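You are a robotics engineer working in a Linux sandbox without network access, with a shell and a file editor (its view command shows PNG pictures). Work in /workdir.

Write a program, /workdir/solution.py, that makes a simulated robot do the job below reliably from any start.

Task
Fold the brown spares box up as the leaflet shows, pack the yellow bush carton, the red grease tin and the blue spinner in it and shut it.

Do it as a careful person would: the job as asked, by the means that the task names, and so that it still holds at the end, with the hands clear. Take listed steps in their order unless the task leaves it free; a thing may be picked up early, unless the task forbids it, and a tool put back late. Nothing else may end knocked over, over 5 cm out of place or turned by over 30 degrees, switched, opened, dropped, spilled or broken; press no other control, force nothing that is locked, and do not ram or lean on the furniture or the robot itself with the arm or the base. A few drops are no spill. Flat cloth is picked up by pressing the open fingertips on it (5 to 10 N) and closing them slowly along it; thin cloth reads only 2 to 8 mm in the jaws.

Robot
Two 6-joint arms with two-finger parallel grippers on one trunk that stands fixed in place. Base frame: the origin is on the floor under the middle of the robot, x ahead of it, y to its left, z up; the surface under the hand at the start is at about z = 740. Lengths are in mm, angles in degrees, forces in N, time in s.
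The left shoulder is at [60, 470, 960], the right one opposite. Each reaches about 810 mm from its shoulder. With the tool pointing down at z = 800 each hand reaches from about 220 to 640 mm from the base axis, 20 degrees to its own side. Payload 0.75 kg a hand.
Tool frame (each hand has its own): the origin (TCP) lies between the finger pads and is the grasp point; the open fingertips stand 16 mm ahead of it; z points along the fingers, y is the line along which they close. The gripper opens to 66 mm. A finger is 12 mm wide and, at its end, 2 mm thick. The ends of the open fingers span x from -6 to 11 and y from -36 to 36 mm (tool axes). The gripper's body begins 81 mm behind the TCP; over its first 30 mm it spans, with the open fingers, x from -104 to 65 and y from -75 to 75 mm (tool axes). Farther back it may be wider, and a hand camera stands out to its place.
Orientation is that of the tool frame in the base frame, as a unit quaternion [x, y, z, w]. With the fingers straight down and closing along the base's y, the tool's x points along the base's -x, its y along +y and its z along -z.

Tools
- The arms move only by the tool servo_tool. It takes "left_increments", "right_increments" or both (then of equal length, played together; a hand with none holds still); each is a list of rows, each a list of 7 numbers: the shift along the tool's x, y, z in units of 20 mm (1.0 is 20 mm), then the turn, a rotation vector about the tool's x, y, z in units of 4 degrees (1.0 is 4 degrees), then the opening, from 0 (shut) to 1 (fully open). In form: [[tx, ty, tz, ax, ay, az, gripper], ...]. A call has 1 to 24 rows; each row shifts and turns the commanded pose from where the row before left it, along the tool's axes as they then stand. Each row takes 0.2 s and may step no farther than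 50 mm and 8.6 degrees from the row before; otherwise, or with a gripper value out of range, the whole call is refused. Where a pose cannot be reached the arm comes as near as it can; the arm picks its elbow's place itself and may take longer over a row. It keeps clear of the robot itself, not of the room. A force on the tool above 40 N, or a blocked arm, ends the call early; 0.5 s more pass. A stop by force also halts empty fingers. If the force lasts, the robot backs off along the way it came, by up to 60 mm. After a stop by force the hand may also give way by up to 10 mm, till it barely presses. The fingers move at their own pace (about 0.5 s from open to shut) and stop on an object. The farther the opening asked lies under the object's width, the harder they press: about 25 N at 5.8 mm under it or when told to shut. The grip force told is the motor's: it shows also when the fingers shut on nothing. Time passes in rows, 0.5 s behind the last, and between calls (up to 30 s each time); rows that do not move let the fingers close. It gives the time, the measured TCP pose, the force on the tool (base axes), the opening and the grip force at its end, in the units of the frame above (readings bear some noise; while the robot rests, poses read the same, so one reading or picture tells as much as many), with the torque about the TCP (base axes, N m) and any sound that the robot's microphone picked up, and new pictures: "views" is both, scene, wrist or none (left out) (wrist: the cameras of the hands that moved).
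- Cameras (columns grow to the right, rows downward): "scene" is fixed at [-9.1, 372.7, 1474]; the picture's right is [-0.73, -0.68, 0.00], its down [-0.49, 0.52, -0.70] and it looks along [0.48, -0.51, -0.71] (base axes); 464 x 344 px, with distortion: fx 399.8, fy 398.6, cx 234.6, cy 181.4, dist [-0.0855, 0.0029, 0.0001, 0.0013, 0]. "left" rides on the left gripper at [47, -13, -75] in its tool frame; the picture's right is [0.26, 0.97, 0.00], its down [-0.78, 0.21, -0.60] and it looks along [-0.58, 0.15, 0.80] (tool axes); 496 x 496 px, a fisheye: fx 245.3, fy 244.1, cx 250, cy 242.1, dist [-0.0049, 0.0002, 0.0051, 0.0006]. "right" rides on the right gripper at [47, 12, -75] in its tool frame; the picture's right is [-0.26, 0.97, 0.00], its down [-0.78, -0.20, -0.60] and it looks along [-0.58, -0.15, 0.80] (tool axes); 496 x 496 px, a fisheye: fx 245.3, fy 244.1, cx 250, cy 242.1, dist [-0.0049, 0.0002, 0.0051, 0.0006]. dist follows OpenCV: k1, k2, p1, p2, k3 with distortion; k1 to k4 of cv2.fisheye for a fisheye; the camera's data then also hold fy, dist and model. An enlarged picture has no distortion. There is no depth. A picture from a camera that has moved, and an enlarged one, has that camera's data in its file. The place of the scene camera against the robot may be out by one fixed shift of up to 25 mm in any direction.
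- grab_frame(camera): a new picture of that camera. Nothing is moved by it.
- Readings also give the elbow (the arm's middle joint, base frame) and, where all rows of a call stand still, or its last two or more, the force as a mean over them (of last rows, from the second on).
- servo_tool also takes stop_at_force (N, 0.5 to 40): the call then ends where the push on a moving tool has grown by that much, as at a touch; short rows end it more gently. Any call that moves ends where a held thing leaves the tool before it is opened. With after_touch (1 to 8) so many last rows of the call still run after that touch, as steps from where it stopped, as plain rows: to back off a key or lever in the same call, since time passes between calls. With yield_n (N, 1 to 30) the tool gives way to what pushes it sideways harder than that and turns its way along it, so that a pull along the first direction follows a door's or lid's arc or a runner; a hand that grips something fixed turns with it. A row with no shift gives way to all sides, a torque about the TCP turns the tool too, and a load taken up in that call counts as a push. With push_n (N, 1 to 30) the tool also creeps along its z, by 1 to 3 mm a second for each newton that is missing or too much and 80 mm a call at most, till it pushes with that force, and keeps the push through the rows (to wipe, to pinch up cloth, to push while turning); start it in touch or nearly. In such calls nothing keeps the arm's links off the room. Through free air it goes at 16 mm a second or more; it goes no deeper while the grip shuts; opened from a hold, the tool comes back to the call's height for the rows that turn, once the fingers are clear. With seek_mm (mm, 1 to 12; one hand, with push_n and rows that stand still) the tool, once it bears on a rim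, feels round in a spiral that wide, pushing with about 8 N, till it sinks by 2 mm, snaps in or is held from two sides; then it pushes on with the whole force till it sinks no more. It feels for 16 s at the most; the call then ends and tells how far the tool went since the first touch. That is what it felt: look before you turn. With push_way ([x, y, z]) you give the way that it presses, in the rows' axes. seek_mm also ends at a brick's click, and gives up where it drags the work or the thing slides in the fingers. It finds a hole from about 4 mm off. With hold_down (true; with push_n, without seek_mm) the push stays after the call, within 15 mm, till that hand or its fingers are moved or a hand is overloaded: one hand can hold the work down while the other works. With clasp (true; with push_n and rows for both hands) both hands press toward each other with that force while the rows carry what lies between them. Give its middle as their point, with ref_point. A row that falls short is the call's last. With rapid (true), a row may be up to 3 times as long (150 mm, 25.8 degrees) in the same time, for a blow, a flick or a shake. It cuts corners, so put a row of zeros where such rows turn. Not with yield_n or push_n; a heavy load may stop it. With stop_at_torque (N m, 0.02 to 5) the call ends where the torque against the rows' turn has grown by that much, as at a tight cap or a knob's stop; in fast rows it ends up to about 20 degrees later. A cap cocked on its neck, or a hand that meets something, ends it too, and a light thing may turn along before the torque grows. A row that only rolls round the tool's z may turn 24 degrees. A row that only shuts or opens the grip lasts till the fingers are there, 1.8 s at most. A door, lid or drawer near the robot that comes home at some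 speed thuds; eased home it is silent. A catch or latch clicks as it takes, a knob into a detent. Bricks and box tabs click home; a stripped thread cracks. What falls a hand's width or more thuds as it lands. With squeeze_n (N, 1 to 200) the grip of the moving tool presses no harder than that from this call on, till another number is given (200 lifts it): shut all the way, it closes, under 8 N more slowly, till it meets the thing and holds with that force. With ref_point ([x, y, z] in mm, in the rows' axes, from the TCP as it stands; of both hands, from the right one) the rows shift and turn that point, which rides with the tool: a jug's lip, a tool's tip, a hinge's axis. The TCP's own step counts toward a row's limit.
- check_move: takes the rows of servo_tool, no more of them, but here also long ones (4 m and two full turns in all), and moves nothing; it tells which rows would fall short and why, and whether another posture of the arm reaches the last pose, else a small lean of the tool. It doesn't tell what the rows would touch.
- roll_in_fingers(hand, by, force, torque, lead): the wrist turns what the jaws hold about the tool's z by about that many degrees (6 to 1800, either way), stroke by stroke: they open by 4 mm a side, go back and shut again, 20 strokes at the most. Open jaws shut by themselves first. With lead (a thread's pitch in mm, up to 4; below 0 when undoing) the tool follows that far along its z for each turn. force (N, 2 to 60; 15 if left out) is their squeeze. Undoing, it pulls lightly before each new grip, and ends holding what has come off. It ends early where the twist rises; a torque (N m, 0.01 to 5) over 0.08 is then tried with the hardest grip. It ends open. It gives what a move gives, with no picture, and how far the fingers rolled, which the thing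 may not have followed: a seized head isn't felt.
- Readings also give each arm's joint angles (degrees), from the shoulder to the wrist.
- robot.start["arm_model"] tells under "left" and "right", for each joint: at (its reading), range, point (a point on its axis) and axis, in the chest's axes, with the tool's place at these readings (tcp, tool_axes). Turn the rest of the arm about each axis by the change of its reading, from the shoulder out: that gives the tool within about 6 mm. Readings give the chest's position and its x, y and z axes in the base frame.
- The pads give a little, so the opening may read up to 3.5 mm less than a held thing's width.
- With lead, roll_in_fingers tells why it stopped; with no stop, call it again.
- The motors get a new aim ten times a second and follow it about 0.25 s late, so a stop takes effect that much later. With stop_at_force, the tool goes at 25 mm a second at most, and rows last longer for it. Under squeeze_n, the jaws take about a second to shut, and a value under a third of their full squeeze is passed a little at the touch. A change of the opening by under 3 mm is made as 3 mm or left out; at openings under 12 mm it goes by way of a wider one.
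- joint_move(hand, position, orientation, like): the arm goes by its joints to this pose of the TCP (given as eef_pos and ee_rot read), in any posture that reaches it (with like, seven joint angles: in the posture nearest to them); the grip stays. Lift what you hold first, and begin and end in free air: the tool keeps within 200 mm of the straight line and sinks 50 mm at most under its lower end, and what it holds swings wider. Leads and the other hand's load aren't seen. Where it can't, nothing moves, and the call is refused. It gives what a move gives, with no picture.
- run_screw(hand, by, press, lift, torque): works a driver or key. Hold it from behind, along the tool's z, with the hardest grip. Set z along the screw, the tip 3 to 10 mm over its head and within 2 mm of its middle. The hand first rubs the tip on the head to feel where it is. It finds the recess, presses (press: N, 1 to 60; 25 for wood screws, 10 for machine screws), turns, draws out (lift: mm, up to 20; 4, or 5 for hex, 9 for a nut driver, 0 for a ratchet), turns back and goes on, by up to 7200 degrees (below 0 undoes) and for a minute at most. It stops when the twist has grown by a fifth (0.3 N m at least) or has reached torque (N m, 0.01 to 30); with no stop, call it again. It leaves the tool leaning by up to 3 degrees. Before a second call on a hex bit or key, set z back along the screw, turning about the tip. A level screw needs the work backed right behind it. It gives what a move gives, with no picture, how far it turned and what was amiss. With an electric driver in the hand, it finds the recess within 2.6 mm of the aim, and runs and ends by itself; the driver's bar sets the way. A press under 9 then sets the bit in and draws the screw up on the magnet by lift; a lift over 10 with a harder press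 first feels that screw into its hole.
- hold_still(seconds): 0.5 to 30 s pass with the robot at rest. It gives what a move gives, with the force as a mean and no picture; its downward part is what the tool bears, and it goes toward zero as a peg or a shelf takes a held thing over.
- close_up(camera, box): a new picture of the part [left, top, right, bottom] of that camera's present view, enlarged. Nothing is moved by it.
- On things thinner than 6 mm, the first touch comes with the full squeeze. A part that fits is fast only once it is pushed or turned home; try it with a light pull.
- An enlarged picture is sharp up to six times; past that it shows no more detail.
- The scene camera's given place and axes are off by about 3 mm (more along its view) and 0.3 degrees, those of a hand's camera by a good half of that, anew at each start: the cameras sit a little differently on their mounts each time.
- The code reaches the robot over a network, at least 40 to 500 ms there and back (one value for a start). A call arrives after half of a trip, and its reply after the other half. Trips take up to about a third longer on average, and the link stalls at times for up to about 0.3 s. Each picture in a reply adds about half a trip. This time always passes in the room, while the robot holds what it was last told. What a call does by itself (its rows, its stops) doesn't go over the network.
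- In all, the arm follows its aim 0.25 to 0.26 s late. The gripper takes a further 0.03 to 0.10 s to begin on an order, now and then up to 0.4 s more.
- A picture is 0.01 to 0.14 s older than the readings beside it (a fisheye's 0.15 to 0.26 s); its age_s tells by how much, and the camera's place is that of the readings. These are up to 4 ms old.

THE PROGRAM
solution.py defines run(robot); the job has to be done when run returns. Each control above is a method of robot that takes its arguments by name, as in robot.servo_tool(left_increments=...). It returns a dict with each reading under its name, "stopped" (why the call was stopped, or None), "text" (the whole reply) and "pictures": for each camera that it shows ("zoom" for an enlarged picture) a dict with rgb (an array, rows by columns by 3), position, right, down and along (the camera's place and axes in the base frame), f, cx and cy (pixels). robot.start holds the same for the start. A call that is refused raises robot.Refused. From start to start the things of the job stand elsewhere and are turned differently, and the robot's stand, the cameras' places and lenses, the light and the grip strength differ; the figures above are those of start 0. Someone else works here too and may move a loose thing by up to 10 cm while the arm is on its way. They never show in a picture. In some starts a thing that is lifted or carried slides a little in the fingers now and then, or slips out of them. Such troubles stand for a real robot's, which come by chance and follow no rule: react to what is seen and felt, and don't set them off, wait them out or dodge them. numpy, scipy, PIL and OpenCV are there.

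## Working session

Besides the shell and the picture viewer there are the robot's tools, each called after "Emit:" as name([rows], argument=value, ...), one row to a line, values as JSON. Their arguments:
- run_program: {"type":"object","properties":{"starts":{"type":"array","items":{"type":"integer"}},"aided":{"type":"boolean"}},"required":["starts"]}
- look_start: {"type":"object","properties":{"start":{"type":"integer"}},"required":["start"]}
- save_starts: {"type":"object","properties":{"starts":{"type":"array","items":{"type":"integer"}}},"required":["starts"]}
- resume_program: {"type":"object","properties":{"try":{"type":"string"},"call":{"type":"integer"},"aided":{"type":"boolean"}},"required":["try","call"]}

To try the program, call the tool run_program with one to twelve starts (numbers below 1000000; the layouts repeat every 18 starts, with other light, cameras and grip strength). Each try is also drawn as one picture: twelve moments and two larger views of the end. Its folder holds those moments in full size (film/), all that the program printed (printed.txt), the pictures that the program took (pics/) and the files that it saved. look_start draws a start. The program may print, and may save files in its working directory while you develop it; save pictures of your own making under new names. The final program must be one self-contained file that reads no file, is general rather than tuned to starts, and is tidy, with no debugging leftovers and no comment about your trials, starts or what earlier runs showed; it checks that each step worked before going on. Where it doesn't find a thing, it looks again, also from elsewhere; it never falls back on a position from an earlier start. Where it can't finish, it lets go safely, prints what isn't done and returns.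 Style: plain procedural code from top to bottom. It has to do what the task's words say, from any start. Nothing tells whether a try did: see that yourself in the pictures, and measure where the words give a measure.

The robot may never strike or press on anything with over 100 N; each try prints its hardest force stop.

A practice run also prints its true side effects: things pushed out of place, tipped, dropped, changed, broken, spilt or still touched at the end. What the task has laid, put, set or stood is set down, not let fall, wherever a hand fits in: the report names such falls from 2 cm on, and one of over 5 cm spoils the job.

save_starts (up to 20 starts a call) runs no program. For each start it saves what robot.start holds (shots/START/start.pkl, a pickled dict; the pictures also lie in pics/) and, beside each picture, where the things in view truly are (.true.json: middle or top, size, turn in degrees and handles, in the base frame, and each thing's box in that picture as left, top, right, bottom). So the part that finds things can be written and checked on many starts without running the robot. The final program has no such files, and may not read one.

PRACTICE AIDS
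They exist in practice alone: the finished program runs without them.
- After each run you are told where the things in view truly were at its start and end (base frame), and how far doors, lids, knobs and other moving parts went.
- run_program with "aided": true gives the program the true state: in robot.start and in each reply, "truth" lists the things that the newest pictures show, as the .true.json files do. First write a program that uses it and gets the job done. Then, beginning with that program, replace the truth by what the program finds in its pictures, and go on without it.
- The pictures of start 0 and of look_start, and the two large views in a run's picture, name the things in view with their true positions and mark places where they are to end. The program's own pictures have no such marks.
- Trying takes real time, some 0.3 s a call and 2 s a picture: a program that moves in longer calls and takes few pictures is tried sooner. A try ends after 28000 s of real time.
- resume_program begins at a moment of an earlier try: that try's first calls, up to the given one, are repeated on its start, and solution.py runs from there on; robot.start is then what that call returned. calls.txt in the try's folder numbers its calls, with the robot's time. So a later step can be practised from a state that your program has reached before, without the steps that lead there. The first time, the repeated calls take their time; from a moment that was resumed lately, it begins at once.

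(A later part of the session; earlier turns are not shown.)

```bash
cd /workdir && cat src/c_look.py src/d_things.py
```

```text
LOOK_POSE = {'left': (vec(-10, 70, 150), down(-25)), 'right': (vec(-10, -75, 150), down(25)),
             'near side': (vec(-10, -75, 150), down(25)), 'far side': (vec(85, -70, 110), down(15, 90)),
             'lid': (vec(-10, -250, 300), down(20))}
REST_POSE = {'left': (vec(320, 330, 1000), down()), 'right': (vec(330, -380, 1050), down())}


def rest(hand):
    travel(hand, *REST_POSE[hand], frame=ROOM)


def in_reach(hand, position, axes):
    """The nearest place toward the hand's resting place at which this pose of the box frame is easy to take."""
    goal = within(BOX['frame'], REST_POSE[hand])[0]
    for share in np.arange(0, 1, 0.04):
        place = position + (goal - position) * [share, share, 0]
        if strain(hand, compose(BOX['frame'], (place, axes))) == 0:
            break
    return place, axes


def best_fit(view, frame, expected, box_spread, reaches):
    """The best fit to a picture; the creases just moved are tried at their expected angles and part of the way there."""
    before = BOX['angles']
    spread = {name: 5 if name in expected else 0.8 for name in before if name in expected or before[name]}
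    moved = any(abs(goal - before[name]) > 8 for name, goal in expected.items())
    fits = [fit_box(view, frame, angles_with({name: before[name] + share * (goal - before[name]) for name, goal in expected.items()}),
                    box_spread, (0.4, 0.12), spread, reaches) for share in ((1, 0.8, 0.6, 0.4, 0.2, 0) if moved else (1,))]
    return max(fits, key=lambda fit: 1.5 * fit['found'] - fit['count'] + 8 * (fit is fits[0]))


def measure(view, expected):
    """Brings the box's frame and angles up to date by a picture. Tells whether the box was made out in it."""
    fit = best_fit(view, BOX['frame'], expected, (4, 1.2), (12, 8, 6, 4, 3, 2, 2))
    if share_found(fit) < 0.95:
        frame = search_box(view, BOX['frame'], angles_with(expected), 170, 25)
        wide = best_fit(view, frame, expected, (10, 3), (14, 10, 7, 5, 3, 2, 2))
        if share_found(wide) > max(share_found(fit) + 0.03, 0.84):
            fit = wide
    if share_found(fit) < 0.72:
        return False
    BOX.update(frame=fit['frame'], angles=fit['angles'])
    return True


def look(hand, expected=None, viewpoint=None):
    """Measures where the box is and how its creases stand; expected holds the angles of those just moved."""
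    position, axes = LOOK_POSE[viewpoint or ('lid' if hand == 'right' and BOX['lid is up'] else hand)]
    for offset in ((0, 0, 0), (25, 0, 50), (-25, 0, 100)):
        travel(hand, *in_reach(hand, position + offset, axes), OPEN)
        if measure(picture(hand), expected or {}):
            return
    raise Trouble('the box could not be made out')


def angle(name):
    return BOX['angles'][name]


# ---------------------------------------------------------------- learning the arms' errors from the flat blank

FIRST_SIGHTS = {
    'right': [((-20, -50, 170), down(10)), ((0, 0, 120), down(30, 90)), ((0, -20, 110), down(50)),
              ((-40, 0, 130), rot(Y, -30) @ down(0, 45)), ((-30, -50, 110), rot(Y, 25) @ down(0, -60))],
    'left': [((-20, 130, 200), down(-25)), ((0, 130, 140), down(-20, -90)), ((0, 130, 130), down(-50)),
             ((-30, 150, 150), rot(Y, -25) @ down(-15, -45)), ((-20, 150, 150), rot(Y, 20) @ down(-20, -45))]}
SECOND_SIGHTS = {
    'right': [LOOK_POSE['lid'], ((-20, -260, 110), down(45)), ((-70, -20, 100), down(8, -90)),
              ((0, -120, 120), rot(Y, 25) @ down(0, -45)), ((-50, -100, 120), rot(Y, -30) @ down(0, 45)),
              ((50, -40, 110), down(22, 90)), ((0, -40, 90), down(45)), LOOK_POSE['right']],
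    'left': [((0, 50, 90), down(-45)), ((30, 20, 110), down(-22, 90)), ((0, 130, 120), rot(Y, 20) @ down(0, 30)),
             ((0, 90, 100), down()), ((-50, 60, 110), down(-10, -90)),
             ((-30, 100, 120), rot(Y, -30) @ down(0, -45)), LOOK_POSE['left']]}
OVERVIEWS = [vec(400, -170, 1040), vec(450, -280, 1040), vec(360, -60, 1040)]
SIGHTS, TOUCHES, PLACES = [], [], []


def sight_blank(view, distance, turn):
    """The fit of the hand's pose against the flat blank, or None; the blank is sought within that distance and turn."""
    frame = search_box(view, BOX['frame'], BOX['angles'], distance, turn) if distance else BOX['frame']
    fit = fit_box(view, frame, BOX['angles'], (0.01, 0.01), (30, 6) if distance else (5, 1.5), {},
                  (24, 18, 12, 8, 6, 4, 3, 2, 2)[0 if distance else 2:])
    return fit if share_found(fit) > 0.6 else None


def learn_colours(view, fit):
    """Notes how the card and the grey board look to this hand's camera."""
    inside = silhouette(lambda points: project(view, fit['eye'], points), BOX['angles'], view['clear'].shape)
    ring = cv2.dilate(inside, np.ones((15, 15), np.uint8)) - cv2.dilate(inside, np.ones((5, 5), np.uint8))
    card, board = (np.median(view['rgb'][part * view['clear'] > 0], axis=0) for part in (inside, ring * (cardness(view) < 0)))
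    warm, cold = ((colour[0] - colour[2]) / (colour[0] + colour[2] + 20) for colour in (card, board))
    ARM[view['hand']].update(warmth=((warm + cold) / 2, (warm - cold) / 3), white=board / board.mean())


def find_blank():
    for position in OVERVIEWS:
        travel('right', position, down(), OPEN, ROOM)
        view = picture('right')
        fit = sight_blank(view, 250, 40)
        if fit:
            learn_colours(view, fit)
            BOX['frame'] = fit['frame']
            return view
    raise Trouble('the flat blank was not found')


def solve_errors():
    """Fits the errors of both arms and the blank's places to all sights and touches. Gives each sight's misfit."""
    def unpack(values):
        return dict(zip(HANDS, values[:2 * len(ERROR_SPREAD)].reshape(2, -1))), values[2 * len(ERROR_SPREAD):].reshape(-1, 3)

    def misfits(values):
        errors, places = unpack(values)
        return np.concatenate(
            [weights @ difference(within(flat_pose(*places[place], FLOOR), eye_pose(read, joints, errors[hand])), eye)
             for hand, read, joints, eye, weights, place in SIGHTS] +
            [[(compose(true_pose(read, *joints, errors[hand]), (TIP, np.eye(3)))[0][2] - FLOOR - HALF) / 0.3]
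             for hand, read, joints in TOUCHES] + [errors[hand] / ERROR_SPREAD for hand in HANDS])

    fit = least_squares(misfits, np.concatenate([ARM[hand]['errors'] for hand in HANDS] + PLACES), loss='soft_l1', f_scale=2)
    errors, PLACES[:] = unpack(fit.x)
    for hand in HANDS:
        ARM[hand]['errors'] = errors[hand]
    BOX['frame'] = flat_pose(*PLACES[-1], FLOOR)
    return np.sqrt((fit.fun[:6 * len(SIGHTS)].reshape(-1, 6) ** 2).mean(1))


def note_sight(view, fit):
    weights = np.linalg.cholesky(np.linalg.inv(fit['variance'] + np.diag(np.repeat([0.5, 0.15], 3) ** 2))).T
    SIGHTS.append((view['hand'], view['read'], joint_axes(view['hand'], view['read']), fit['eye'], weights, len(PLACES) - 1))


def calibrate(sights, doubt):
    """Shows the blank, whose place is known within doubt, to both hands from several sides, and fits the arms' errors."""
    earlier = len(SIGHTS)
    PLACES.append(vec(*BOX['frame'][0][:2], heading(BOX['frame'][1])))
    try:
        for hand, poses in sights.items():
            for position, axes in poses:
                travel(hand, *in_reach(hand, vec(*position), axes), OPEN)
                view = picture(hand)
                fit = sight_blank(view, doubt, 15)
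                if fit:
                    note_sight(view, fit)
                    if 'white' not in ARM[hand]:
                        learn_colours(view, fit)
            rest(hand)
            need(sum(sight[0] == hand for sight in SIGHTS[earlier:]) >= 3, 'a hand did not make out the blank')
        need(np.sort(solve_errors()[earlier:])[-2] < 5, 'the sights of the blank do not agree')
    except Trouble:
        del SIGHTS[earlier:], PLACES[-1]
        raise


def feel_height(hand, spots):
    """Presses on the flat blank, to learn how low the fingertips truly are."""
    spot = min((vec(*spot, HALF) for spot in spots), key=lambda spot: strain(hand, compose(BOX['frame'], (spot, down()))))
    press(hand, spot, down(), 14)
    TOUCHES.append((hand, reading(hand), joint_axes(hand, reading(hand))))
    lift_off(hand)
    rest(hand)
    solve_errors()


def get_bearings():
    rest('left')
    view = find_blank()
    calibrate(FIRST_SIGHTS, 70)
    view['eye'] = eye_pose(view['read'], joint_axes('right', view['read']), ARM['right']['errors'])
    BOX['board'] = search_board(view)
    feel_height('right', [(0, -30), (0, -200), (0, 50)])
    BOX['goal'] = complex(min(388, BOX['frame'][0][0] + 26), 0)


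# ---------------------------------------------------------------- the three things

# colours (lowest hue, highest hue, least saturation) from plain to doubtful, length and width, squeeze, place in the box
THINGS = {
    'blue spinner': ([(195, 245, 0.3), (195, 245, 0.2)], (42, 42), 16, (28, -5)),
    'red grease tin': ([(-20, 14, 0.35), (-25, 14, 0.18)], (44, 44), 18, (-25, -40)),
    'yellow bush carton': ([(43, 70, 0.42), (34, 70, 0.62), (47, 70, 0.17), (39, 70, 0.5)], (56, 36), 8, (-28, 22)),
}
THING_HEIGHT = 20.0
SURVEYS = [(vec(420, 150, 1000), down()), (vec(490, 170, 1000), rot(Y, -20) @ down()), (vec(330, 380, 1000), down()),
           (vec(350, 50, 1000), down(-20)), (vec(470, 380, 1000), rot(Y, -15) @ down())]
PARKING = [(320, 350), (320, 430), (320, 510), (320, 590), (400, 350), (400, 430), (400, 510)]
PACKING_LEAN = -16
SEEN, PARKED = {}, {}


def footprints(mask, camera):
    """The rectangles round the footprints of the plump blots of a mask that is laid out at the things' half height."""
    mask = cv2.morphologyEx(np.uint8(mask), cv2.MORPH_CLOSE, np.ones((5, 5), np.uint8))
    solid = np.zeros_like(mask)
    cv2.drawContours(solid, cv2.findContours(mask, cv2.RETR_EXTERNAL, cv2.CHAIN_APPROX_SIMPLE)[0], -1, 1, -1)
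    solid = cv2.morphologyEx(solid, cv2.MORPH_OPEN, cv2.getStructuringElement(cv2.MORPH_ELLIPSE, (11, 11)))
    for contour in cv2.findContours(solid, cv2.RETR_EXTERNAL, cv2.CHAIN_APPROX_SIMPLE)[0]:
        hull = cv2.convexHull(contour)[:, 0]
        area, footprint = cv2.intersectConvexConvex(
            *(np.float32(hull + (hull - camera[:2]) * level * THING_HEIGHT / camera[2]) for level in (-0.5, 0.5)))
        if area > 400 and cv2.contourArea(contour) > 0.75 * cv2.contourArea(hull):
            yield cv2.minAreaRect(footprint)


def spot_thing(view, name, middle, half_size):
    """The place and the heading of the length of a thing in that part of the room, or None."""
    colours, size = THINGS[name][:2]
    white = ARM[view['hand']]['white'].astype(np.float32)
    rgb, corner = from_above(view, view['eye'], cv2.GaussianBlur(view['rgb'] / white / 255, (0, 0), 0.8), middle, half_size, 1)
    clear, _ = from_above(view, view['eye'], view['clear'], middle, half_size, 1)
    hue, saturation, value = cv2.split(cv2.cvtColor(rgb, cv2.COLOR_RGB2HSV))
    mask, found = False, []
    for low, high, least in colours:
        mask |= ((hue - low) % 360 < high - low) & (saturation > least) & (value > 0.1) & (clear > 0.5)
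        for centre, sides, turn in footprints(mask, compose(view['eye'], view['mount'])[0] - corner):
            excess = vec(max(sides), min(sides)) - size
            if abs(excess).max() < 14:
                found.append((length(excess), corner + vec(*centre, 0), turn + 90 * (sides[1] > sides[0])))
    return min(found, key=lambda each: each[0])[1:] if found else None


def survey(names):
    """Looks over the table till each of these things has been seen."""
    missing = set(names)
    for position, axes in SURVEYS:
        travel('left', position, axes, OPEN, ROOM)
        view = picture('left')
        for name in THINGS:
            seen = spot_thing(view, name, vec(450, 200, BOARD_TOP + 8), vec(280, 450))
            if seen:
                SEEN[name] = seen
                missing.discard(name)
        if not missing:
            return
    raise Trouble('the ' + ' and the '.join(missing) + ' could not be found')


def choose_grasp(name, goal, goal_turns, leans):
    """The easiest tool axes for taking a thing and for setting it down at goal, and the width taken; or None."""
    place, lengthwise = SEEN[name]
    long, wide = THINGS[name][1]
    ways = [(turn, wide, 0, 10 * abs(cos(turn))) for turn in range(-180, 180, 30)] if long == wide else \
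        [(lengthwise + turn, long if turn % 180 else wide, turn % 180, 40 * bool(turn % 180)) for turn in (0, 90, 180, 270)]
    options = []
    for turn, width, extra_turn, cost in ways:
        fingers = [place + side * reach * rot(Z, turn) @ Y for side in (-1, 1) for reach in (OPEN / 2, OPEN / 2 + 9)]
        room = min([length((finger - SEEN[other][0])[:2]) - THINGS[other][1][0] / 2
                    for finger in fingers for other in SEEN if other != name] + [99])
        for lean in leans:
            taking = hand_axes(turn, lean)
            if strain('left', (place, taking)) < 10:
                for rank, goal_turn in enumerate(goal_turns):
                    setting = hand_axes(goal_turn + extra_turn, lean)
                    if strain('left', (goal, setting)) < 10:
                        total = cost + 50 * (rank // 2) + abs(lean) + 5 * max(16 - room, 0) + 3 * strain('left', (place, taking)) + \
                            3 * strain('left', (goal, setting)) + abs(posture('left', (place, taking))[3]) / 20 + \
                            abs(posture('left', (goal, setting))[3]) / 20
                        options.append((total, taking, setting, width))
    return min(options, key=lambda option: option[0])[1:] if options else None


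def grasp_point(place, axes, ground):
    """Where the tip goes to hold a thing that stands at place on ground of that height."""
    height = ground + 5 + 5 * abs(axes[2, 0])
    return vec(*place[:2], height) - axes[:, 2] * [1, 1, 0] * (height - ground - THING_HEIGHT / 2) / -axes[2, 2]


def hover(name, axes):
    """Looks at a thing from just above. Tells whether it is where it was thought to be."""
    place, lengthwise = SEEN[name]
    travel('left', place - 65 * axes[:, 2], axes, OPEN, ROOM)
    seen = spot_thing(picture('left'), name, place, vec(90, 90))
    if seen is None:
        survey([name])
        return False
    SEEN[name] = seen
    long, wide = THINGS[name][1]
    return length(seen[0] - place) < 10 and (long == wide or abs(sin(seen[1] - lengthwise)) < 0.12)


def close_on(name, axes, width):
    """Lowers the open fingers round a thing and grips it. Tells whether they hold it; if not, they let go and rise."""
    high, low = (grasp_point(SEEN[name][0], axes, ground) for ground in (BOARD_TOP, TABLE_TOP))
    settle('left', high + 28 * Z, axes, 1.5, frame=ROOM)
    for position in (high + 14 * Z, high + 7 * Z, high):
        settle('left', position, axes, 2, 1, ROOM, 7)
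        if tip('left', ROOM)[0][2] > position[2] + 4.5:
            break
    else:
        to('left', low - Z, axes, frame=ROOM, step=4)
        if tip('left', ROOM)[0][2] > low[2] + 1.5:
            to('left', high, axes, frame=ROOM)
        grip('left', 0, THINGS[name][2], 7)
        if abs(gap('left') - width) < 7:
            ARM['left']['carries'] = name
            to('left', high + 30 * Z, axes, frame=ROOM, step=12)
            return True
        grip('left', OPEN)
    to('left', high + 45 * Z, axes, frame=ROOM)
    return False


def take(name, goal, goal_turns, leans):
    """Grips a thing and lifts it a little. Gives the tool axes for setting it down at goal, or None if there are none."""
    for _ in range(9):
        grasp = choose_grasp(name, goal, goal_turns, leans)
        if grasp is None:
            return None
        if hover(name, grasp[0]):
            finer = choose_grasp(name, goal, goal_turns, leans)
            axes, setting, width = finer if finer and np.trace(finer[0].T @ grasp[0]) > 2.95 else grasp
            if close_on(name, axes, width):
                return setting
    raise Trouble('the ' + name + ' could not be picked up')


def nudge(name):
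    """The right hand pushes a thing toward the left one."""
    rest('left')
    place = within(BOX['frame'], (SEEN[name][0], np.eye(3)))[0]
    ways = [BOX['frame'][1].T @ rot(Z, turn) @ Y for turn in (35, 15, 0)]
    pushed = any(shove(vec(*(place - 46 * way)[:2], -HALF), 85 * way) for way in ways)
    rest('right')
    need(pushed, 'the ' + name + ' is out of reach')
    survey([name])


def carry(position, axes):
    width = gap('left')
    travel('left', position, axes, frame=ROOM)
    need(gap('left') > width - 8, 'a thing slipped out of the fingers')


def set_down(position, axes):
    settle('left', position + 7 * Z, axes, 1.2, 2, ROOM, 12)
    need(gap('left') > 25, 'a thing slipped out of the fingers')
    to('left', position - Z, axes, frame=ROOM, step=3)
    ARM['left']['carries'] = None
    grip('left', gap('left') + 9)
    to('left', position + 25 * Z, axes, frame=ROOM, step=12)
    to('left', position + 25 * Z - 45 * axes[:, 2], axes, frame=ROOM)


def put_down():
    """Lowers whatever the left hand carries till something bears it."""
    position = tip('left', ROOM)[0]
    for height in np.arange(position[2], TABLE_TOP + 5, -4):
        to('left', vec(*position[:2], height), frame=ROOM)
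        if tip('left', ROOM)[0][2] > height + 4:
            return


def free_place():
    """A bare spot of the table beside the work."""
    travel('left', *SURVEYS[2], OPEN, ROOM)
    view = picture('left')
    colour = cardness(view)
    places = [vec(*spot, TABLE_TOP) for spot in PARKING]
    places = [place for place in places if all(length((place - seen[0])[:2]) > 65 for seen in SEEN.values())]
    return max(places, key=lambda place: min((from_above(view, view['eye'], colour, place, vec(40, 35), 2)[0] > -0.3).mean(), 0.97))


def park(name):
    """Sets a thing aside, clear of the folding."""
    place = free_place()
    for _ in range(4):
        axes = take(name, place, (-90, 90, 0), range(-46, 27, 4))
        if axes is not None:
            break
        nudge(name)
    need(axes is not None, 'the ' + name + ' is out of reach')
    position = grasp_point(place, axes, TABLE_TOP)
    carry(position + 38 * Z, axes)
    set_down(position, axes)
    SEEN[name] = place + THING_HEIGHT / 2 * Z, 90
    hover(name, axes)
    need(length((SEEN[name][0] - place)[:2]) < 25, 'the ' + name + ' is not where it was set down')
    PARKED[name] = place


def clear_the_board():
    survey(THINGS)
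    for name in sorted(THINGS, key=lambda name: -SEEN[name][0][1]):
        if name not in PARKED or length((SEEN[name][0] - PARKED[name])[:2]) > 25:
            park(name)
    rest('left')


def is_inside(name):
    place, _ = within(BOX['frame'], (SEEN[name][0], np.eye(3)))
    long, wide = THINGS[name][1]
    turn = SEEN[name][1] - heading(BOX['frame'][1])
    extent = vec(long, long) if long == wide else abs(vec(cos(turn), sin(turn))) * long + abs(vec(sin(turn), cos(turn))) * wide
    return (abs(place[:2] - [0, -2]) + extent / 2).max() < 70


def pack(name):
    place = compose(BOX['frame'], (vec(*THINGS[name][3], HALF), np.eye(3)))[0]
    turns = [heading(BOX['frame'][1]) - 90]
    axes = take(name, place, turns, [PACKING_LEAN])
    if axes is None:
        park(name)
        axes = take(name, place, turns, [PACKING_LEAN])
    need(axes is not None, 'the ' + name + ' is out of reach')
    position = grasp_point(place, axes, place[2])
    before = compose(BOX['frame'], (vec(THINGS[name][3][0], 150, 0), np.eye(3)))[0]
    if length((SEEN[name][0] - BOX['frame'][0])[:2]) < 150:
        to('left', vec(*tip('left', ROOM)[0][:2], position[2] + 64), frame=ROOM)
    else:
        carry(vec(*before[:2], position[2] + 27), axes)
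    carry(vec(*before[:2], position[2] + 64), axes)
    carry(position + 64 * Z, axes)
    set_down(position, axes)
    SEEN[name] = place + THING_HEIGHT / 2 * Z, heading(BOX['frame'][1]) + 90


def lies_inside(name):
    """Looks into the box, from more than one place if the thing was last known to be there."""
    for offset in ((0, 0, 0), (20, -30, 30), (-30, 0, 60)):
        travel('left', *in_reach('left', LOOK_POSE['left'][0] + offset, LOOK_POSE['left'][1]), OPEN)
        seen = spot_thing(picture('left'), name, BOX['frame'][0] + (HALF + THING_HEIGHT / 2) * Z, vec(110, 110))
        if seen:
            SEEN[name] = seen
        if seen or not is_inside(name):
            return is_inside(name)
    return False


def pack_things():
    lift_off('left')
    rest('right')
    for name in THINGS:
        for attempts in range(3, -1, -1):
            look('left')
            if lies_inside(name):
                break
            need(attempts, 'the ' + name + ' does not lie in the box')
            travel('left', vec(-30, 200, 120), down(-16, -60))
            pack(name)


# ---------------------------------------------------------------- bringing the blank within reach of both hands

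# points of the blank's edge that can be pushed, with their inward directions, as complex numbers
PUSH_POINTS = [(-343j, 1j)] + [(complex(side * u, v), -side) for side in (-1, 1)
                               for u, v in ((120, -235), (130.8, -120), (132.3, -70), (132.3, -20), (132.3, 40))]


def slid(place, turn, point, push):
    """The place and the turn (complex numbers) of the blank after a point of its edge has been pushed along."""
    for _ in range(8):
        lever = turn * (point + 75j)
        contact = place + turn * point + push / 8
        turn = turn * np.exp(1j * (np.conj(lever) * push / 8).imag / (155 ** 2 + abs(lever) ** 2))
        place = contact - turn * point
    return place, turn


def square_blank():
    """Pushes the blank by its edges, each time where a push gains most, till it lies square at its place."""
    def distance(place, turn):
        off = place - BOX['goal']
        return off.real ** 2 + (off.imag * (0.4 if off.imag < 0 else 1)) ** 2 + (300 * np.angle(turn)) ** 2

    points = PUSH_POINTS * 2
    for _ in range(16):
        look('right')
        place, turn = complex(*BOX['frame'][0][:2]), np.exp(1j * np.radians(heading(BOX['frame'][1])))
        off = place - BOX['goal']
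        if -6 < off.real < 10 and -12 < off.imag < 40 and abs(heading(BOX['frame'][1])) < 2.5:
            return
        pushes = [(point, inward, inward * way * np.exp(1j * np.radians(slant)))
                  for point, inward in set(points) for slant in range(-24, 25, 4) for way in range(8, 141, 6)]
        point, inward, push = min(pushes, key=lambda push: distance(*slid(place, turn, push[0], turn * push[2])))
        way = unit(vec(push.real, push.imag, 0))
        if not shove(vec(point.real, point.imag, -HALF) - 18 * way, (abs(push) + 11) * way):
            points.remove((point, inward))
    raise Trouble('the blank did not come to its place')


def place_blank():
    square_blank()
    calibrate(SECOND_SIGHTS, 0)
    feel_height('right', [(0, -30)])
    feel_height('left', [(0, 70)])
```

```bash
cd /workdir && cat src/e_fold.py src/f_run.py
```

```text
# ---------------------------------------------------------------- folding

SIDE_HEIGHT = 50.8
FRONT_SEATED = {'front wall': 90, 'wall top': 82, 'inner wall': 97, 'near side': 89, 'far side': 89,
                'near front ear': 90, 'far front ear': 90}


def on_panel(name, point, fingers, closing, changes):
    """A pose of the tip, given on the flat blank, as that panel carries it."""
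    axes = np.column_stack([np.cross(closing, fingers), closing, fingers])
    return compose(panel_frames(angles_with(changes))[name], (vec(*point, 0), axes))


def holds_card(hand):
    return 1 < gap(hand) < 8


def crack_side(root, outward, axes):
    """Starts a side's crease: one fingertip bears on the floor while the other pinches the side's edge and lifts it.

    Gives the angle at which the side should come to rest, by how long the pinch held.
    """
    hinge, inset, held = np.cross(outward, Z), 11, 0

    def pose(lean, opening):
        return pivot + rot(hinge, lean) @ outward * opening / 2, rot(hinge, lean) @ axes

    def closing_line():
        closing = tip('right')[1][:, 1]
        return closing * np.sign(closing @ outward)

    pivot = root - inset * outward + (HALF + 5 * abs(axes[2, 0])) * Z
    bearing = force_at(-outward * OPEN / 2, -26 * Z)
    position, tilted = pose(-1.7, OPEN)
    travel('right', position + 70 * Z, tilted, OPEN)
    settle('right', position + 4 * Z, tilted, repeats=4)
    along('right', [(position, tilted), (position, tilted, None, 0.3 * bearing), (position, tilted, None, bearing)], step=2)
    for _ in range(4):
        excess = -closing_line()[2] * OPEN - 1.9
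        if abs(excess) < 0.45:
            break
        tilted = rot(hinge, 0.8 * np.degrees(excess / OPEN)) @ tilted
        to('right', position, tilted)
    pinch = SIDE_HEIGHT + inset - 0.5
    pivot = tip('right')[0] - closing_line() * OPEN / 2
    position = pose(-1.7, pinch)[0]
    to('right', position, tilted, 0, bearing + force_at(0 * Z, -3.2 * outward), squeeze_n=10, rest=4)
    if abs(gap('right') - pinch) < 6:
        pinch = gap('right')
        pivot, inset = tip('right')[0] - closing_line() * pinch / 2, pinch - SIDE_HEIGHT + 0.5
        for lean in range(2, 35, 4):
            ease, turn = np.interp(lean, [14, 24], [1, 0.8]), rot(hinge, lean)
            position, tilted = pose(lean, inset * cos(lean) + np.sqrt(SIDE_HEIGHT ** 2 - (inset * sin(lean + 2)) ** 2) - 0.5)
            lifting = force_at(turn @ outward * OPEN / 2, turn @ (np.interp(lean, [-2, 12, 25], [0, 6, 3]) * Z - 4 * ease * outward))
            to('right', position, tilted, 0, bearing * ease + lifting, rest=0)
            if gap('right') < SIDE_HEIGHT - 1:
                break
            held = lean
    position = position + closing_line() * ((OPEN - pinch) / 2 + 1)
    ARM['right']['opening'] = OPEN
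    along('right', [(position, tilted, OPEN, 0.3 * bearing), (position + 3 * Z, tilted, OPEN, 0 * Z),
                    (position - 20 * tilted[:, 2] + 10 * Z, tilted), (position + 60 * Z, axes)], squeeze_n=200)
    return 0.8 * (held - 11)


def sweep_side(root, outward, axes, start, end, lean, dwell):
    """Gets one open finger under a raised side's edge and sweeps the side over."""
    hinge, opening = np.cross(outward, Z), 60
    depth = min(11, SIDE_HEIGHT * sin(start) - 1.5)

    def pose(fold):
        turn = rot(hinge, fold)
        pad = turn @ outward * SIDE_HEIGHT - depth * (rot(hinge, -lean - 5) @ Z if fold < 85 - lean else turn @ outward)
        return (root + pad - HALF * turn @ Z - rot(hinge, -lean) @ outward * opening / 2 + 6 * abs(axes[2, 0]) * Z,
                rot(hinge, -lean) @ axes, opening)

    position, tilted, _ = pose(start)
    travel('right', position + 14 * outward + 60 * Z, tilted, opening)
    to('right', position + 14 * outward + 25 * Z, tilted)
    settle('right', position + 9 * outward, tilted, 1.5, 1)
    settle('right', position + 3 * outward, tilted, 1.2, 2, step=3)
    to('right', position, tilted, load=-3 * outward, step=2, rest=2)
    folds = np.r_[np.arange(start, 45, 3), np.linspace(max(start, 45), end, int((end - max(start, 45)) / 6) + 2)]
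    along('right', [(*pose(fold), rot(hinge, fold) @ (3 * Z - np.interp(fold, [30, 60], [5, 0]) * outward)) for fold in folds])
    if dwell:
        to('right', *pose(end))
        wait(dwell)
    along('right', [(*pose(fold), 0 * Z) for fold in np.linspace(end, 70, 8)] + [(pose(70)[0] + 45 * Z,)])


def fold_side(side):
    name = SIDE[side] + ' side'
    root, lean, spot, holder = (vec(81.5, -55, 0), 22, (-35, 50), -30) if side > 0 else (vec(-81.5, -45, 0), 8, (45, 50), -35)
    look('right')
    press('left', vec(*spot, HALF), down(holder))
    look('right')
    axes, end = down(lean + 4 * (side > 0), 90 * side), 149
    for _ in range(10):
        start = angle(name)
        if start > 83 or start > 79 and end > 155:
            lift_off('left')
            return
        if start < 8:
            BOX['angles'][name] = max(start, crack_side(root, side * X, down(lean, 90 * side)))
            look('right', viewpoint=name)
        elif start < 45:
            sweep_side(root, side * X, axes, max(start - 4, 7), 120, 8, 0)
            look('right', {name: 58}, name)
            if angle(name) < 38:
                BOX['angles'][name] = 0
        else:
            sweep_side(root, side * X, axes, start - 6, end, 1, 12)
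            look('right', {name: 86, SIDE[side] + ' front ear': 3 * side - 6, SIDE[side] + ' back ear': 3 * side - 6}, name)
            end = min(end + 4, 157)
    raise Trouble('the ' + name + ' does not stand')


def fold_sides():
    fold_side(-1)
    fold_side(1)


def fold_ear(hand, side, end):
    """Takes an ear from above, turns it well past its place, and lets it come back."""
    name = SIDE[side] + (' front ear' if end > 0 else ' back ear')

    def pose(fold):
        position, axes = on_panel(name, (side * 112.5, end * 119.5), -side * X, -end * Z, {name: fold})
        toward = within(BOX['frame'], (SHOULDER[hand], np.eye(3)))[0] - position
        return position, rot(np.cross(Z, toward), 3 * (side > 0)) @ axes

    for _ in range(3):
        if angle(name) > 80:
            return
        position, axes = pose(angle(name))
        travel(hand, position + 70 * Z, axes, 30)
        settle(hand, position + 31 * Z, axes, 2)
        settle(hand, position, axes, repeats=1, step=10)
        grip(hand, 0, 16, 5)
        need(holds_card(hand), 'the ' + name + ' is not in the fingers')
        along(hand, [pose(fold) for fold in np.linspace(angle(name), 70, 10)])
        along(hand, [pose(fold) for fold in np.linspace(76, 149, 12)])
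        wait(12)
        along(hand, [pose(fold) for fold in np.linspace(149, 88, 8)])
        grip(hand, 20, rows=2)
        to(hand, pose(88)[0] + 60 * Z)
        look(hand, {name: 88})
    need(angle(name) > 80, 'the ' + name + ' does not stay folded')


def fold_front_ears():
    look('left')
    press('right', vec(0, -62, HALF), down(38))
    look('left')
    fold_ear('left', -1, 1)
    fold_ear('left', 1, 1)
    lift_off('right')


def fold_back_ears():
    look('right')
    press('left', vec(0, 83, 50), down(-45, -90), 24)
    look('right')
    fold_ear('right', -1, -1)
    fold_ear('right', 1, -1)
    lift_off('left')


def slip_finger_under(hand, edge, end):
    """One hand tips the box up by its near side, so that the other gets a finger under the flat front or back."""
    lifter, spot, lean, rise, tipping = ('right', -20, 22, 20, rot(Y, -2) @ rot(X, 3.5)) if end > 0 else ('left', -40, -15, 12, rot(X, -4))
    axes = down(-45 * end)
    lower = 30 * end * rot(X, -45 * end) @ Y
    travel(hand, vec(0, edge + 20 * end, 70) - lower, axes, 60)
    settle(hand, vec(0, edge + 15 * end, 4) - lower, axes, 1.5)
    fold = angle('near side')
    position, holding = vec(-81.5 - 28 * cos(fold), spot, 28 * sin(fold)), rot(Y, fold - 90) @ down(lean, 90 * end)
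    travel(lifter, position + 70 * Z, holding, 30)
    settle(lifter, position + 35 * Z, holding, 2)
    settle(lifter, position, holding, repeats=1, step=10)
    grip(lifter, 0, 22, 5)
    need(holds_card(lifter), 'the near side is not in the fingers')
    to(lifter, position + rise * Z, tipping @ holding, step=5, turn=1)
    to(hand, vec(0, edge - 19 * end, 4) - lower, axes, step=8)
    to(lifter, position, holding, step=5, turn=1)
    grip(lifter, 24, rows=2)
    to(lifter, position + 60 * Z)


def front_pad(folds, distance, clearance):
    """A point outside the inner wall, that far from its crease, and the wall's direction, for the front's three angles."""
    total = np.cumsum(folds)
    steps = zip((*total, total[2] - 90), (51.3, 6.8, distance, clearance))
    return 86.5 * Y + sum(size * vec(0, cos(way), sin(way)) for way, size in steps), total[2]


def raise_front():
    def pose(folds, push):
        pad, way = front_pad(folds, 34, 2)
        lean = np.interp(folds[0], [30, 86], [-45, -5])
        return pad - 30 * rot(X, lean) @ Y, down(lean), 60, push * rot(X, way) @ Z

    slip_finger_under('left', 195, 1)
    look('right', {'front wall': 4})
    press('right', vec(0, -30, HALF), down(38))
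    for folds in ((8, 14, 22, 32), (42, 54, 66), (76, 86)):
        along('left', [pose((fold, 6, 5), 2) for fold in folds])
    wait(5)
    along('left', [pose((fold, 0, 0), 0) for fold in (75, 60, 45, 38)])
    position, axes = tip('left')
    along('left', [(position - 40 * axes[:, 2],), (vec(0, 200, 150),)])


def roll_front():
    """Stands the front wall up against the ears and rolls its top and the inner wall over them."""
    def pose(folds, distance, lean, push, clearance=2.5, behind=np.inf):
        pad, way = front_pad(folds, distance, clearance)
        opening = min(60, behind - pad[1])
        return pad + opening / 2 * rot(X, -lean) @ Y, down(-lean), opening, push * rot(X, way) @ Z * [0, way < 200, 1]

    folds = [angle(name) for name in ('front wall', 'wall top', 'inner wall')]
    position, axes = pose(folds, 38, 30, 0, 12)[:2]
    travel('left', vec(0, position[1] + 40, 150), axes, 60)
    to('left', position + 40 * Y + 20 * Z, axes)
    settle('left', position, axes, 1.5)
    along('left', [pose((folds[0] + (88 - folds[0]) * share, 5, 5), 38, 30 - 10 * share, 2.5) for share in np.linspace(0, 1, 5)])
    for top in (14, 24, 36, 50, 65, 80, 92):
        to('left', *pose((90, top, 12), np.interp(top, [30, 90], [38, 30]), np.interp(top, [14, 80], [20, 0]), 3.5))
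    for stage in (((22, 28), (34, 28)), ((44, 30), (54, 32)), ((62, 34),)):
        along('left', [pose((90, 92, inner), distance, 0, 4, behind=89) for inner, distance in stage], squeeze_n=25)


def seat_front():
    """Pinches the double wall shut and slides the inner wall down till its tabs are in their slots."""
    def lean_by(lean):
        to('left', vec(0, 88, height) - gap('left') / 2 * rot(X, -lean) @ Y, down(-lean), 0, -5 * Z, rest=3)

    to('left', vec(0, 76, 14), down(), 0, -5 * Z, rest=4, squeeze_n=200)
    height = tip('left')[0][2]
    for lean in (3, 6, 9, 12, 15):
        lean_by(lean)
        if gap('left') < 12:
            break
    lean_by(6)
    lean_by(0)
    to('left', vec(0, 83.1, height), down(), 0, -5 * Z, squeeze_n=9, rest=3)
    for force in (12, 19):
        if LINK['clicks'] < 2:
            to('left', vec(0, 83.1, tip('left')[0][2] - 1), down(), 0, -force * Z, rest=2)
    to('left', load=0 * Z)
    grip('left', 16, 9, 3)
    grip('left', 30, rows=3)
    to('left', vec(0, 83, 110))
    for x, force in ((0, 22), (-45, 26), (45, 26)):
        if LINK['clicks'] < 2:
            press('left', vec(x, 82, 54), down(0, -90), force)
            lift_off('left')


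def fold_front():
    look('left')
    raise_front()
    look('left', {'front wall': 45, 'wall top': 3, 'inner wall': 3})
    need(angle('front wall') > 25, 'the front wall did not rise')
    LINK['clicks'] = 0
    roll_front()
    seat_front()
    need(LINK['clicks'] >= 2, 'the tabs of the inner wall did not click into their slots')
    BOX['angles'].update(FRONT_SEATED)
    look('left')
    lift_off('right')


def fold_back():
    def pose(fold, push):
        lean = np.interp(fold, [30, 90], [45, 35])
        normal = vec(0, sin(fold), cos(fold))
        pad = -86.5 * Y + 238 * vec(0, -cos(fold), sin(fold)) + normal * (push * np.interp(fold, [0, 17, 90], [0, -40, -25]) - 2)
        return pad + 30 * rot(X, lean) @ Y, down(lean), 60, push * normal

    look('right')
    slip_finger_under('right', -344, -1)
    look('left', {'back wall': 2})
    press('left', vec(0, 20, HALF), down(-22))
    for folds in ((20, 26, 34, 44), (54, 66, 78), (88, 97, 102)):
        along('right', [pose(fold, 1) for fold in folds])
    wait(12)
    along('right', [pose(fold, 0) for fold in (80, 70, 60, 50, 44)])
    position, axes = tip('right')
    along('right', [(position - 50 * axes[:, 2],), (vec(0, -340, 280),)])
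    BOX['lid is up'] = True
    look('right', {'back wall': 38})
    need(angle('back wall') > 25, 'the back wall did not rise')


def fold_wing(side):
    """Takes a wing from the lid's end and turns it well past square, with a fresh grip half way."""
    name = SIDE[side] + ' wing'
    backs, first_slant, slant, end = ((45, 58), 12, 33, 159) if side > 0 else ((60, 55), 22, 33, 159)

    def pose(fold, back, slant):
        return on_panel(name, (side * 113, -271), vec(sin(-side * slant), cos(slant), 0), Z, {name: fold, 'back wall': back, 'lid': 0})

    start, back = angle(name), angle('back wall')
    position, axes = pose(start, back, 0 if start < 50 else slant)
    travel('right', position - 120 * axes[:, 2], axes, 44)
    settle('right', position - 70 * axes[:, 2], axes, 2)
    to('right', position, axes, step=15)
    if start < 50:
        along('right', [(*pose(start, back + (backs[0] - back) * share, first_slant * share), 44 - 34 * share) for share in np.linspace(0, 1, 5)])
        settle('right', *pose(start, backs[0], first_slant), repeats=1)
        grip('right', 0, 20)
        along('right', [pose(fold, backs[0], first_slant) for fold in np.linspace(start, 76, 11)])
        along('right', [(*pose(70, backs[0], first_slant), 8), pose(70, backs[0], slant)])
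        settle('right', *pose(70, backs[0], slant), repeats=1)
    grip('right', 0)
    for folds in (np.linspace(76, 130, 9), (136, 142, 148), (152, end)):
        along('right', [pose(fold, np.interp(fold, [76, 150], backs), slant) for fold in folds])
    wait(9)
    along('right', [pose(end * (1 - 0.4 * share), backs[1] + (back + 6 - backs[1]) * share, slant) for share in np.linspace(0, 1, 9)])
    grip('right', 30, rows=2)
    position, axes = tip('right')
    to('right', position - 100 * axes[:, 2])
    look('right', {name: 92, 'back wall': back})


def fold_tuck():
    def pose(fold, back):
        return on_panel('tuck flap', (0, -328), vec(sin(15), cos(15), 0), Z, {'tuck flap': fold, 'back wall': back, 'lid': 0})

    start, back, end, low = angle('tuck flap'), angle('back wall'), 132, 26
    position, axes = pose(start, back)
    travel('right', position - 90 * axes[:, 2], axes, 44)
    settle('right', position - 30 * axes[:, 2], axes, 2)
    to('right', position, axes, step=15)
    grip('right', 0, 20)
    along('right', [pose(fold, back) for fold in np.linspace(start, 80, 12)])
    along('right', [pose(80 + (end - 80) * share, back + (low - back) * share) for share in np.linspace(0, 1, 9)])
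    wait(8)
    along('right', [pose(end * (1 - 0.4 * share), low + (back + 4 - low) * share) for share in np.linspace(0, 1, 8)])
    grip('right', 30, rows=2)
    position, axes = tip('right')
    to('right', position - 50 * axes[:, 2])
    look('right', {'tuck flap': 78, 'back wall': back})


def hold_by_front():
    press('left', vec(0, 85, 53), down(-35), 24)


def fold_lid_flaps():
    for side in (1, -1):
        for _ in range(3):
            if angle(SIDE[side] + ' wing') < 86:
                fold_wing(side)
        need(angle(SIDE[side] + ' wing') >= 86, 'the ' + SIDE[side] + ' wing does not stay folded')
    lift_off('left')
    hold_by_front()
    for _ in range(3):
        if angle('tuck flap') < 68:
            fold_tuck()
    need(angle('tuck flap') >= 68, 'the tuck flap does not stay folded')


def shut_lid():
    """The right hand pushes the lid over; the left guides the tuck flap in behind the front wall."""
    def pose(back, lid, push=1.0, clearance=2):
        origin, axes = panel_frames(angles_with({'back wall': back, 'lid': lid}))['lid']
        return (origin + axes @ vec(0, -273, -clearance), down(np.interp(back + lid, [40, 90, 130, 180], [84, 62, 48, 35])),
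                0, push * axes @ Z)

    look('left')
    hold_by_front()
    look('right', {'back wall': angle('back wall')})
    back = angle('back wall')
    position, axes = pose(back, 0, 0, 14)[:2]
    travel('right', vec(0, -350, 260), down(55), 0)
    travel('right', position - 80 * Y + 20 * Z, axes)
    along('right', [(position - 60 * Y, axes), (position, axes)])
    along('right', [pose(fold, 0) for fold in np.linspace(back, 88, 9)])
    for folds in ((8, 16, 26), (32, 36), (40, 44), (48, 52)):
        along('right', [pose(90, fold, 1.5) for fold in folds])
    to('left', load=0 * Z)
    along('left', [(vec(0, 100, 65),), (vec(0, 108, 82), down(-60))])
    along('right', [pose(90, fold, 1.5) for fold in (60, 70)])
    to('left', vec(0, 70, 80), down(-60), step=8)
    move({'left': [(vec(0, 74, 62), down(-60))], 'right': [pose(90, 78, 2)]}, step=5)
    to('left', vec(0, 130, 90), down(-60))
    for fold in (83, 87):
        to('right', *pose(90, fold, 2))
    to('right', tip('right')[0] + 30 * Z, load=0 * Z, step=5)
    BOX['lid is up'] = False
    rest('left')
    look('right', {'back wall': 89, 'lid': 91, 'tuck flap': 88})
    need(angle('back wall') + angle('lid') > 174, 'the lid did not stay down')


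# ---------------------------------------------------------------- the job

def let_go():
    """Frees both hands from whatever they hold or press on, and takes them to their resting places."""
    carried, ARM['left']['carries'] = ARM['left']['carries'], None
    if carried and gap('left') > 25:
        put_down()
    for hand in HANDS:
        to(hand, load=0 * Z)
        grip(hand, min(gap(hand) + 14, OPEN))
        position, axes = tip(hand, ROOM)
        position = position - 45 * axes[:, 2]
        along(hand, [(position,), (vec(*position[:2], max(position[2], REST_POSE[hand][0][2] - 60)),)], frame=ROOM)
        rest(hand)


STEPS = [('finding the blank', get_bearings),
         ('clearing the board', clear_the_board),
         ('bringing the blank within reach', place_blank),
         ('folding the sides', fold_sides),
         ('folding the front ears', fold_front_ears),
         ('folding the front wall', fold_front),
         ('folding the back ears', fold_back_ears),
         ('folding the back wall', fold_back),
         ('folding the wings and the tuck flap', fold_lid_flaps),
         ('packing the three things', pack_things),
         ('shutting the lid', shut_lid)]


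def begin(robot):
    LINK.update(robot=robot, reply=robot.start, clicks=0)
    BOX.update({'frame': flat_pose(420, -150, 0, FLOOR), 'angles': dict.fromkeys(PANELS, 0.0), 'lid is up': False,
                'board': None})
    for store in (SIGHTS, TOUCHES, PLACES, SEEN, PARKED):
        store.clear()
    for hand in HANDS:
        ARM[hand] = {'command': reading(hand), 'anchored': False, 'opening': OPEN, 'load': np.zeros(6), 'carries': None,
                     'errors': np.zeros(len(ERROR_SPREAD))}


def attempt(words, step):
    """Does a step, and again if it goes wrong. Tells whether it worked."""
    for _ in range(6 if step in (clear_the_board, pack_things) else 3):
        try:
            step()
            return True
        except (Trouble, LINK['robot'].Refused) as trouble:
            print(f'While {words}: {trouble}.')
        for _ in range(3):
            try:
                let_go()
                break
            except (Trouble, LINK['robot'].Refused) as trouble:
                print(f'While letting go: {trouble}.')
    return False


def run(robot):
    begin(robot)
    for index, (words, step) in enumerate(STEPS):
        if not attempt(words, step):
            print('Not done: ' + ', '.join(words for words, _ in STEPS[index:]) + '.')
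            return
    for hand in HANDS:
        rest(hand)
    print('The box is folded, packed and shut.')
```

```bash
cd /workdir && cat harness.py; cat solution.py
```

```text
"""development wrapper: logging, truth, saved views, resume"""
import sys, os, pickle, traceback, time, types, json
import numpy as np
np.set_printoptions(precision=1, suppress=True, linewidth=220)
if not os.path.exists('sol_used.py'): open('sol_used.py','w').write(open('/workdir/sol.py').read())
P=types.ModuleType('sol'); exec(compile(open('sol_used.py').read(),'sol_used.py','exec'),P.__dict__)
D=dict(told={},n=0,seen={},truth={},offset=None,views=0)
SHORT={'right side':'sN','left side':'sF','right front ear':'eNF','left front ear':'eFF','right back ear':'eNB','left back ear':'eFB','front wall':'fw','wall top':'top','inner wall':'in','back wall':'bk','lid':'lid','right lid wing':'wN','left lid wing':'wF','lid flap':'tk'}
LONG={k:k.replace('right','near').replace('left','far').replace('lid wing','wing').replace('lid flap','tuck flap') for k in SHORT}
BRIEF={LONG[k]:v for k,v in SHORT.items()}
STORES=('ARM','BOX','SIGHTS','TOUCHES','PLACES','SEEN','PARKED')
def log(*a):
    with open('log.txt','a') as f: print(*a,file=f)
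def note(r):
    if r.get('truth'):
        D['truth']={t['name'].replace('brown spares box ','').replace('brown spares ',''):t for t in r['truth']}; D['seen'].update(D['truth'])
def true_frame():
    T=D['truth']
    if 'box' not in T: return None
    b=T['box']; A=[0]; B=[complex(*b['centre'][:2])]; ys=[np.radians(b['yaw']%360-180)]
    for k,uv,z in(('right side',-81.5,1j),('left side',81.5,-1j),('front wall',86.5j,1),('back wall',-86.5j,-1)):
        if k in T: A.append(uv); B.append(complex(*T[k]['pivot'][:2])); ys.append(np.angle(complex(*T[k]['axis'][:2])/z))
    A=np.array(A); B=np.array(B); y=np.mean(ys)
    if len(A)>3: y=(y+np.angle(((B-B.mean())*np.conj(A-A.mean())).sum()))/2
    t=(B-np.exp(1j*y)*A).mean(); return P.flat_pose(t.real,t.imag,np.degrees(y),P.FLOOR)
def own_frame():
    F=true_frame()
    return F if F is None or D['offset'] is None else P.compose(D['offset'],F)
def true_angles(): return {LONG[k]:t['now'] for k,t in {**D['seen'],**D['truth']}.items() if k in LONG}
def brief():
    T=D['truth']; F=own_frame(); s=''
    if F is not None:
        w=P.within(P.BOX['frame'],F); s=f"box{w[0][0]:.0f},{w[0][1]:.0f},{P.heading(w[1]):.0f}"+(f" t{T['box']['tilt']}" if T.get('box',{}).get('tilt') else '')
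    ch={k:t['now'] for k,t in T.items() if k in SHORT and abs(t['now']-D.setdefault('told',{}).get(k,0))>=1.5}; D['told'].update(ch)
    return s+' '+' '.join(f"{SHORT[k]}={v:.0f}" for k,v in sorted(ch.items()))
def where(): return '>'.join(f.name for f in traceback.extract_stack() if f.filename=='sol_used.py' and f.name not in('run','attempt','move','to','along','play','call','wait')).split('>',1)[-1]
def _grid(x,y,z,s=14): return np.array(np.meshgrid(*[np.linspace(a,b,int((b-a)/s)+2) for a,b in(x,y,z)])).reshape(3,-1).T
BODY=np.vstack([_grid((-30,30),(-75,75),(-125,-81)),_grid((-112,0),(-25,25),(-150,-84)),_grid((30,65),(-35,35),(-130,-70)),_grid((-35,35),(-35,35),(-230,-125))])
def cloud(t,R,g):
    f=[[x*np.interp(b,[0,62,97],[5,31,31])+3.5*(b<10),s*(g/2+y),16-b] for b in range(0,97,8) for x in(-1,0,1) for s in(-1,1) for y in(b*.087,min(2+b*.45,26))]
    return t-R@P.TIP+np.vstack([f,BODY])@R.T
def patch(name):
    def deco(f):
        old=getattr(P,name); setattr(P,name,lambda *a,**k:f(old,*a,**k))
    return deco
@patch('call')
def _(old,control,**k):
    b={h:P.reading(h) for h in P.HANDS}; r=old(control,**k); D['n']+=1; note(r)
    if control=='joint_move': log('   >> anchor',k['hand'],P.difference(P.reading(k['hand']),b[k['hand']]))
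    with open('trace.pkl','ab') as f:
        for h in P.HANDS:
            if h+'_increments' in k: a=P.ARM[h]; pickle.dump(dict(n=D['n'],hand=h,rows=k[h+'_increments'],cmd=a['command'],read=P.reading(h),before=b[h],load=a['load'],anchored=a['anchored'],stopped=r['stopped'],carries=a['carries'],F=r[h+'_ft_force'],where=where()),f)
    ex=[l for l in r['text'].split('\n') if control=='servo_tool' and l and not l.startswith(('left_','right_','time','chest','left joints','right joints','stops so far'))]
    if ex: log('   >>',D['n'],' | '.join(ex)[:160])
    return r
@patch('commands_for')
def _(old,h,path):
    from scipy.spatial import cKDTree
    o='left' if h=='right' else 'right'; t=cKDTree(cloud(*P.tip(o,P.ROOM),P.gap(o))); cl=[cloud(*w[:3]) for w in path[::3]+path[-1:]]
    m=min(t.query(c[::3])[0].min() for c in cl); b=np.vstack([c[-len(BODY):] for c in cl]); J=np.array([P.posture(h,w[:2]) for w in path[::2]+path[-1:]])
    w=[f'{n}={v:.0f}' for n,v,bad in(('hands',m,m<15),('low',b[:,2].min()-748,b[:,2].min()<758),('plat',np.r_[999,b[b[:,2]<838,0]].min(),np.r_[999,b[b[:,2]<838,0]].min()<195),
       ('Lmax',J[:,0].max(),J[:,0].max()>580),('Lmin',J[:,0].min(),J[:,0].min()<235),('fr',abs(J[:,1]).max(),abs(J[:,1]).max()>170),('pitch',J[:,2].max(),J[:,2].max()>122),('pitch',J[:,2].min(),J[:,2].min()<10),('roll',abs(J[:,3]).max(),abs(J[:,3]).max()>173)) if bad]
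    if w: log('   !!',h,where(),*w)
    D.setdefault('goal',{})[h]=path[-1]
    return old(h,path)
def status(h):
    p,R=P.tip(h); e=P.BOX['frame'][1].T@(P.tip(h,P.ROOM)[0]-D['goal'][h][0]); r=P.LINK['reply']
    log(D['n'],where(),h[0],p.round(),'e',e,'Fz',round(r[h+'_ft_force'][2]),'g',P.gap(h),'|',brief())
@patch('move')
def _(old,w,*a,**k):
    try: old(w,*a,**k)
    finally:
        for h in w: status(h)
@patch('grip')
def _(old,h,*a,**k): old(h,*a,**k); status(h)
@patch('picture')
def _(old,h):
    v=old(h); D['views']+=1; v['id']=D['n']
    pickle.dump(dict(view={k:(x.astype(np.uint8) if k=='clear' else x) for k,x in v.items() if k not in('tones','board')},where=where(),frame=P.BOX['frame'],angles=dict(P.BOX['angles']),own=own_frame(),true=true_angles(),now=D['truth'],offset=D['offset'],arm=P.ARM[h]),open(f'view_{D["n"]:04d}.pkl','wb'))
    return v
@patch('solve_errors')
def _(old):
    m=old(); F=true_frame()
    if F is not None: G=P.BOX['frame']; R=G[1]@F[1].T; D['offset']=(G[0]-R@F[0],R)
    log('## cal',len(m),m.mean().round(1),np.sort(m)[-3:],'off',None if F is None else P.difference(P.BOX['frame'],F)[[0,1,5]])
    pickle.dump((P.SIGHTS,P.TOUCHES,P.PLACES,F),open('sights.pkl','wb')); return m
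@patch('measure')
def _(old,view,expected):
    pickle.dump(expected,open(f'expect_{view["id"]:04d}.pkl','wb')); F=own_frame(); A=true_angles(); ok=True
    if D['use']!='truth': ok=old(view,expected)
    elif F is not None: P.BOX['frame']=F; P.BOX['angles'].update({**expected,**{k:A[k] for k in A if k not in expected or any(LONG[t]==k for t in D['truth'] if t in LONG)}})
    B=P.BOX['angles']; G=P.BOX['frame']; A={LONG[k]:t['now'] for k,t in D['truth'].items() if k in LONG}
    log('## look',view['id'],view['hand'][0],ok,*[round(100*q) for q in D.pop('q',[])],G[0][:2],round(P.heading(G[1]),1),'err',None if F is None else P.difference(G,F)[[0,1,5]],' '.join(f"{BRIEF[k]}={B[k]:.0f}"+(f"({A[k]:.0f})" if k in A and abs(A[k]-B[k])>1.5 else '') for k in BRIEF if k in expected or k in A and abs(A[k]-B[k])>2.5))
    return ok
@patch('best_fit')
def _(old,*a): r=old(*a); D.setdefault('q',[]).append(P.share_found(r)); return r
@patch('spot_thing')
def _(old,view,name,mid,half):
    r=old(view,name,mid,half); t=D['truth'].get(name)
    if r is not None or half[0]<200: log('## spot',view['id'],name,None if r is None else (r[0].round(),round(r[1])),*(['err',r[0]-t['centre'],round((r[1]-t['yaw']+90)%180-90) if 'carton' in name else '','tilt',t['tilt']] if t and r is not None else []))
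    return r
@patch('let_go')
def _(old):
    e=sys.exc_info(); log('## LET GO')
    D['lets']=D.get('lets',0)+1
    if D['strict'] and D['lets']>=D['strict']: raise SystemError('strict')
    old()
@patch('need')
def _(old,ok,why):
    if not ok: log('## TROUBLE',D['n'],where(),why)
    old(ok,why)
@patch('attempt')
def _(old,words,step):
    k=[s[0] for s in P.STEPS].index(words)
    if k<D['first']: return True
    pickle.dump(({s:getattr(P,s) for s in STORES},D),open(f'state_{k}.pkl','wb')); log('== step',k,words,'call',D['n'],'t',P.LINK['reply']['time'],'cpu',round(time.process_time()))
    if k>D['last']: raise SystemError('last')
    return old(words,step)
@patch('begin')
def _(old,robot):
    old(robot); note(robot.start)
    if D['resume']:
        opts={k:D[k] for k in('use','strict','first','last','resume')}; st,d=pickle.load(open(f'/workdir/runs/{D["resume"]}/state_{D["first"]}.pkl','rb')); D.update(d); D.update(opts); D['lets']=0
        for s,v in st.items():
            x=getattr(P,s); x.clear(); x.update(v) if isinstance(x,dict) else x.extend(v)
P.print=lambda *a:(print(*a),log('## PRINT',*a))
def main(robot,use='vision',strict=False,first=0,last=99,resume=None):
    """resume: run number; the start is taken from this folder's name"""
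    if resume: resume=f'{resume:03d}_'+os.path.basename(os.getcwd()).split('_')[1]
    D.update(use=use,strict=strict,first=first,last=last,resume=resume)
    try: P.run(robot)
    except Exception as e: log('## EXC',repr(e),[f'{x.name}:{x.lineno}' for x in traceback.extract_tb(e.__traceback__) if x.filename=='sol_used.py' or not isinstance(e,SystemError)][-6:])
    log('== end',D['n'],P.LINK['reply']['time'],'cpu',round(time.process_time()),' '.join(f'{BRIEF[k]}={v:.0f}' for k,v in true_angles().items()))
import os, sys; os.environ['OMP_NUM_THREADS']=os.environ['OPENBLAS_NUM_THREADS']='1'; sys.path.insert(0,'/workdir')
import harness
def run(robot): harness.main(robot,use='vision',strict=2)
```

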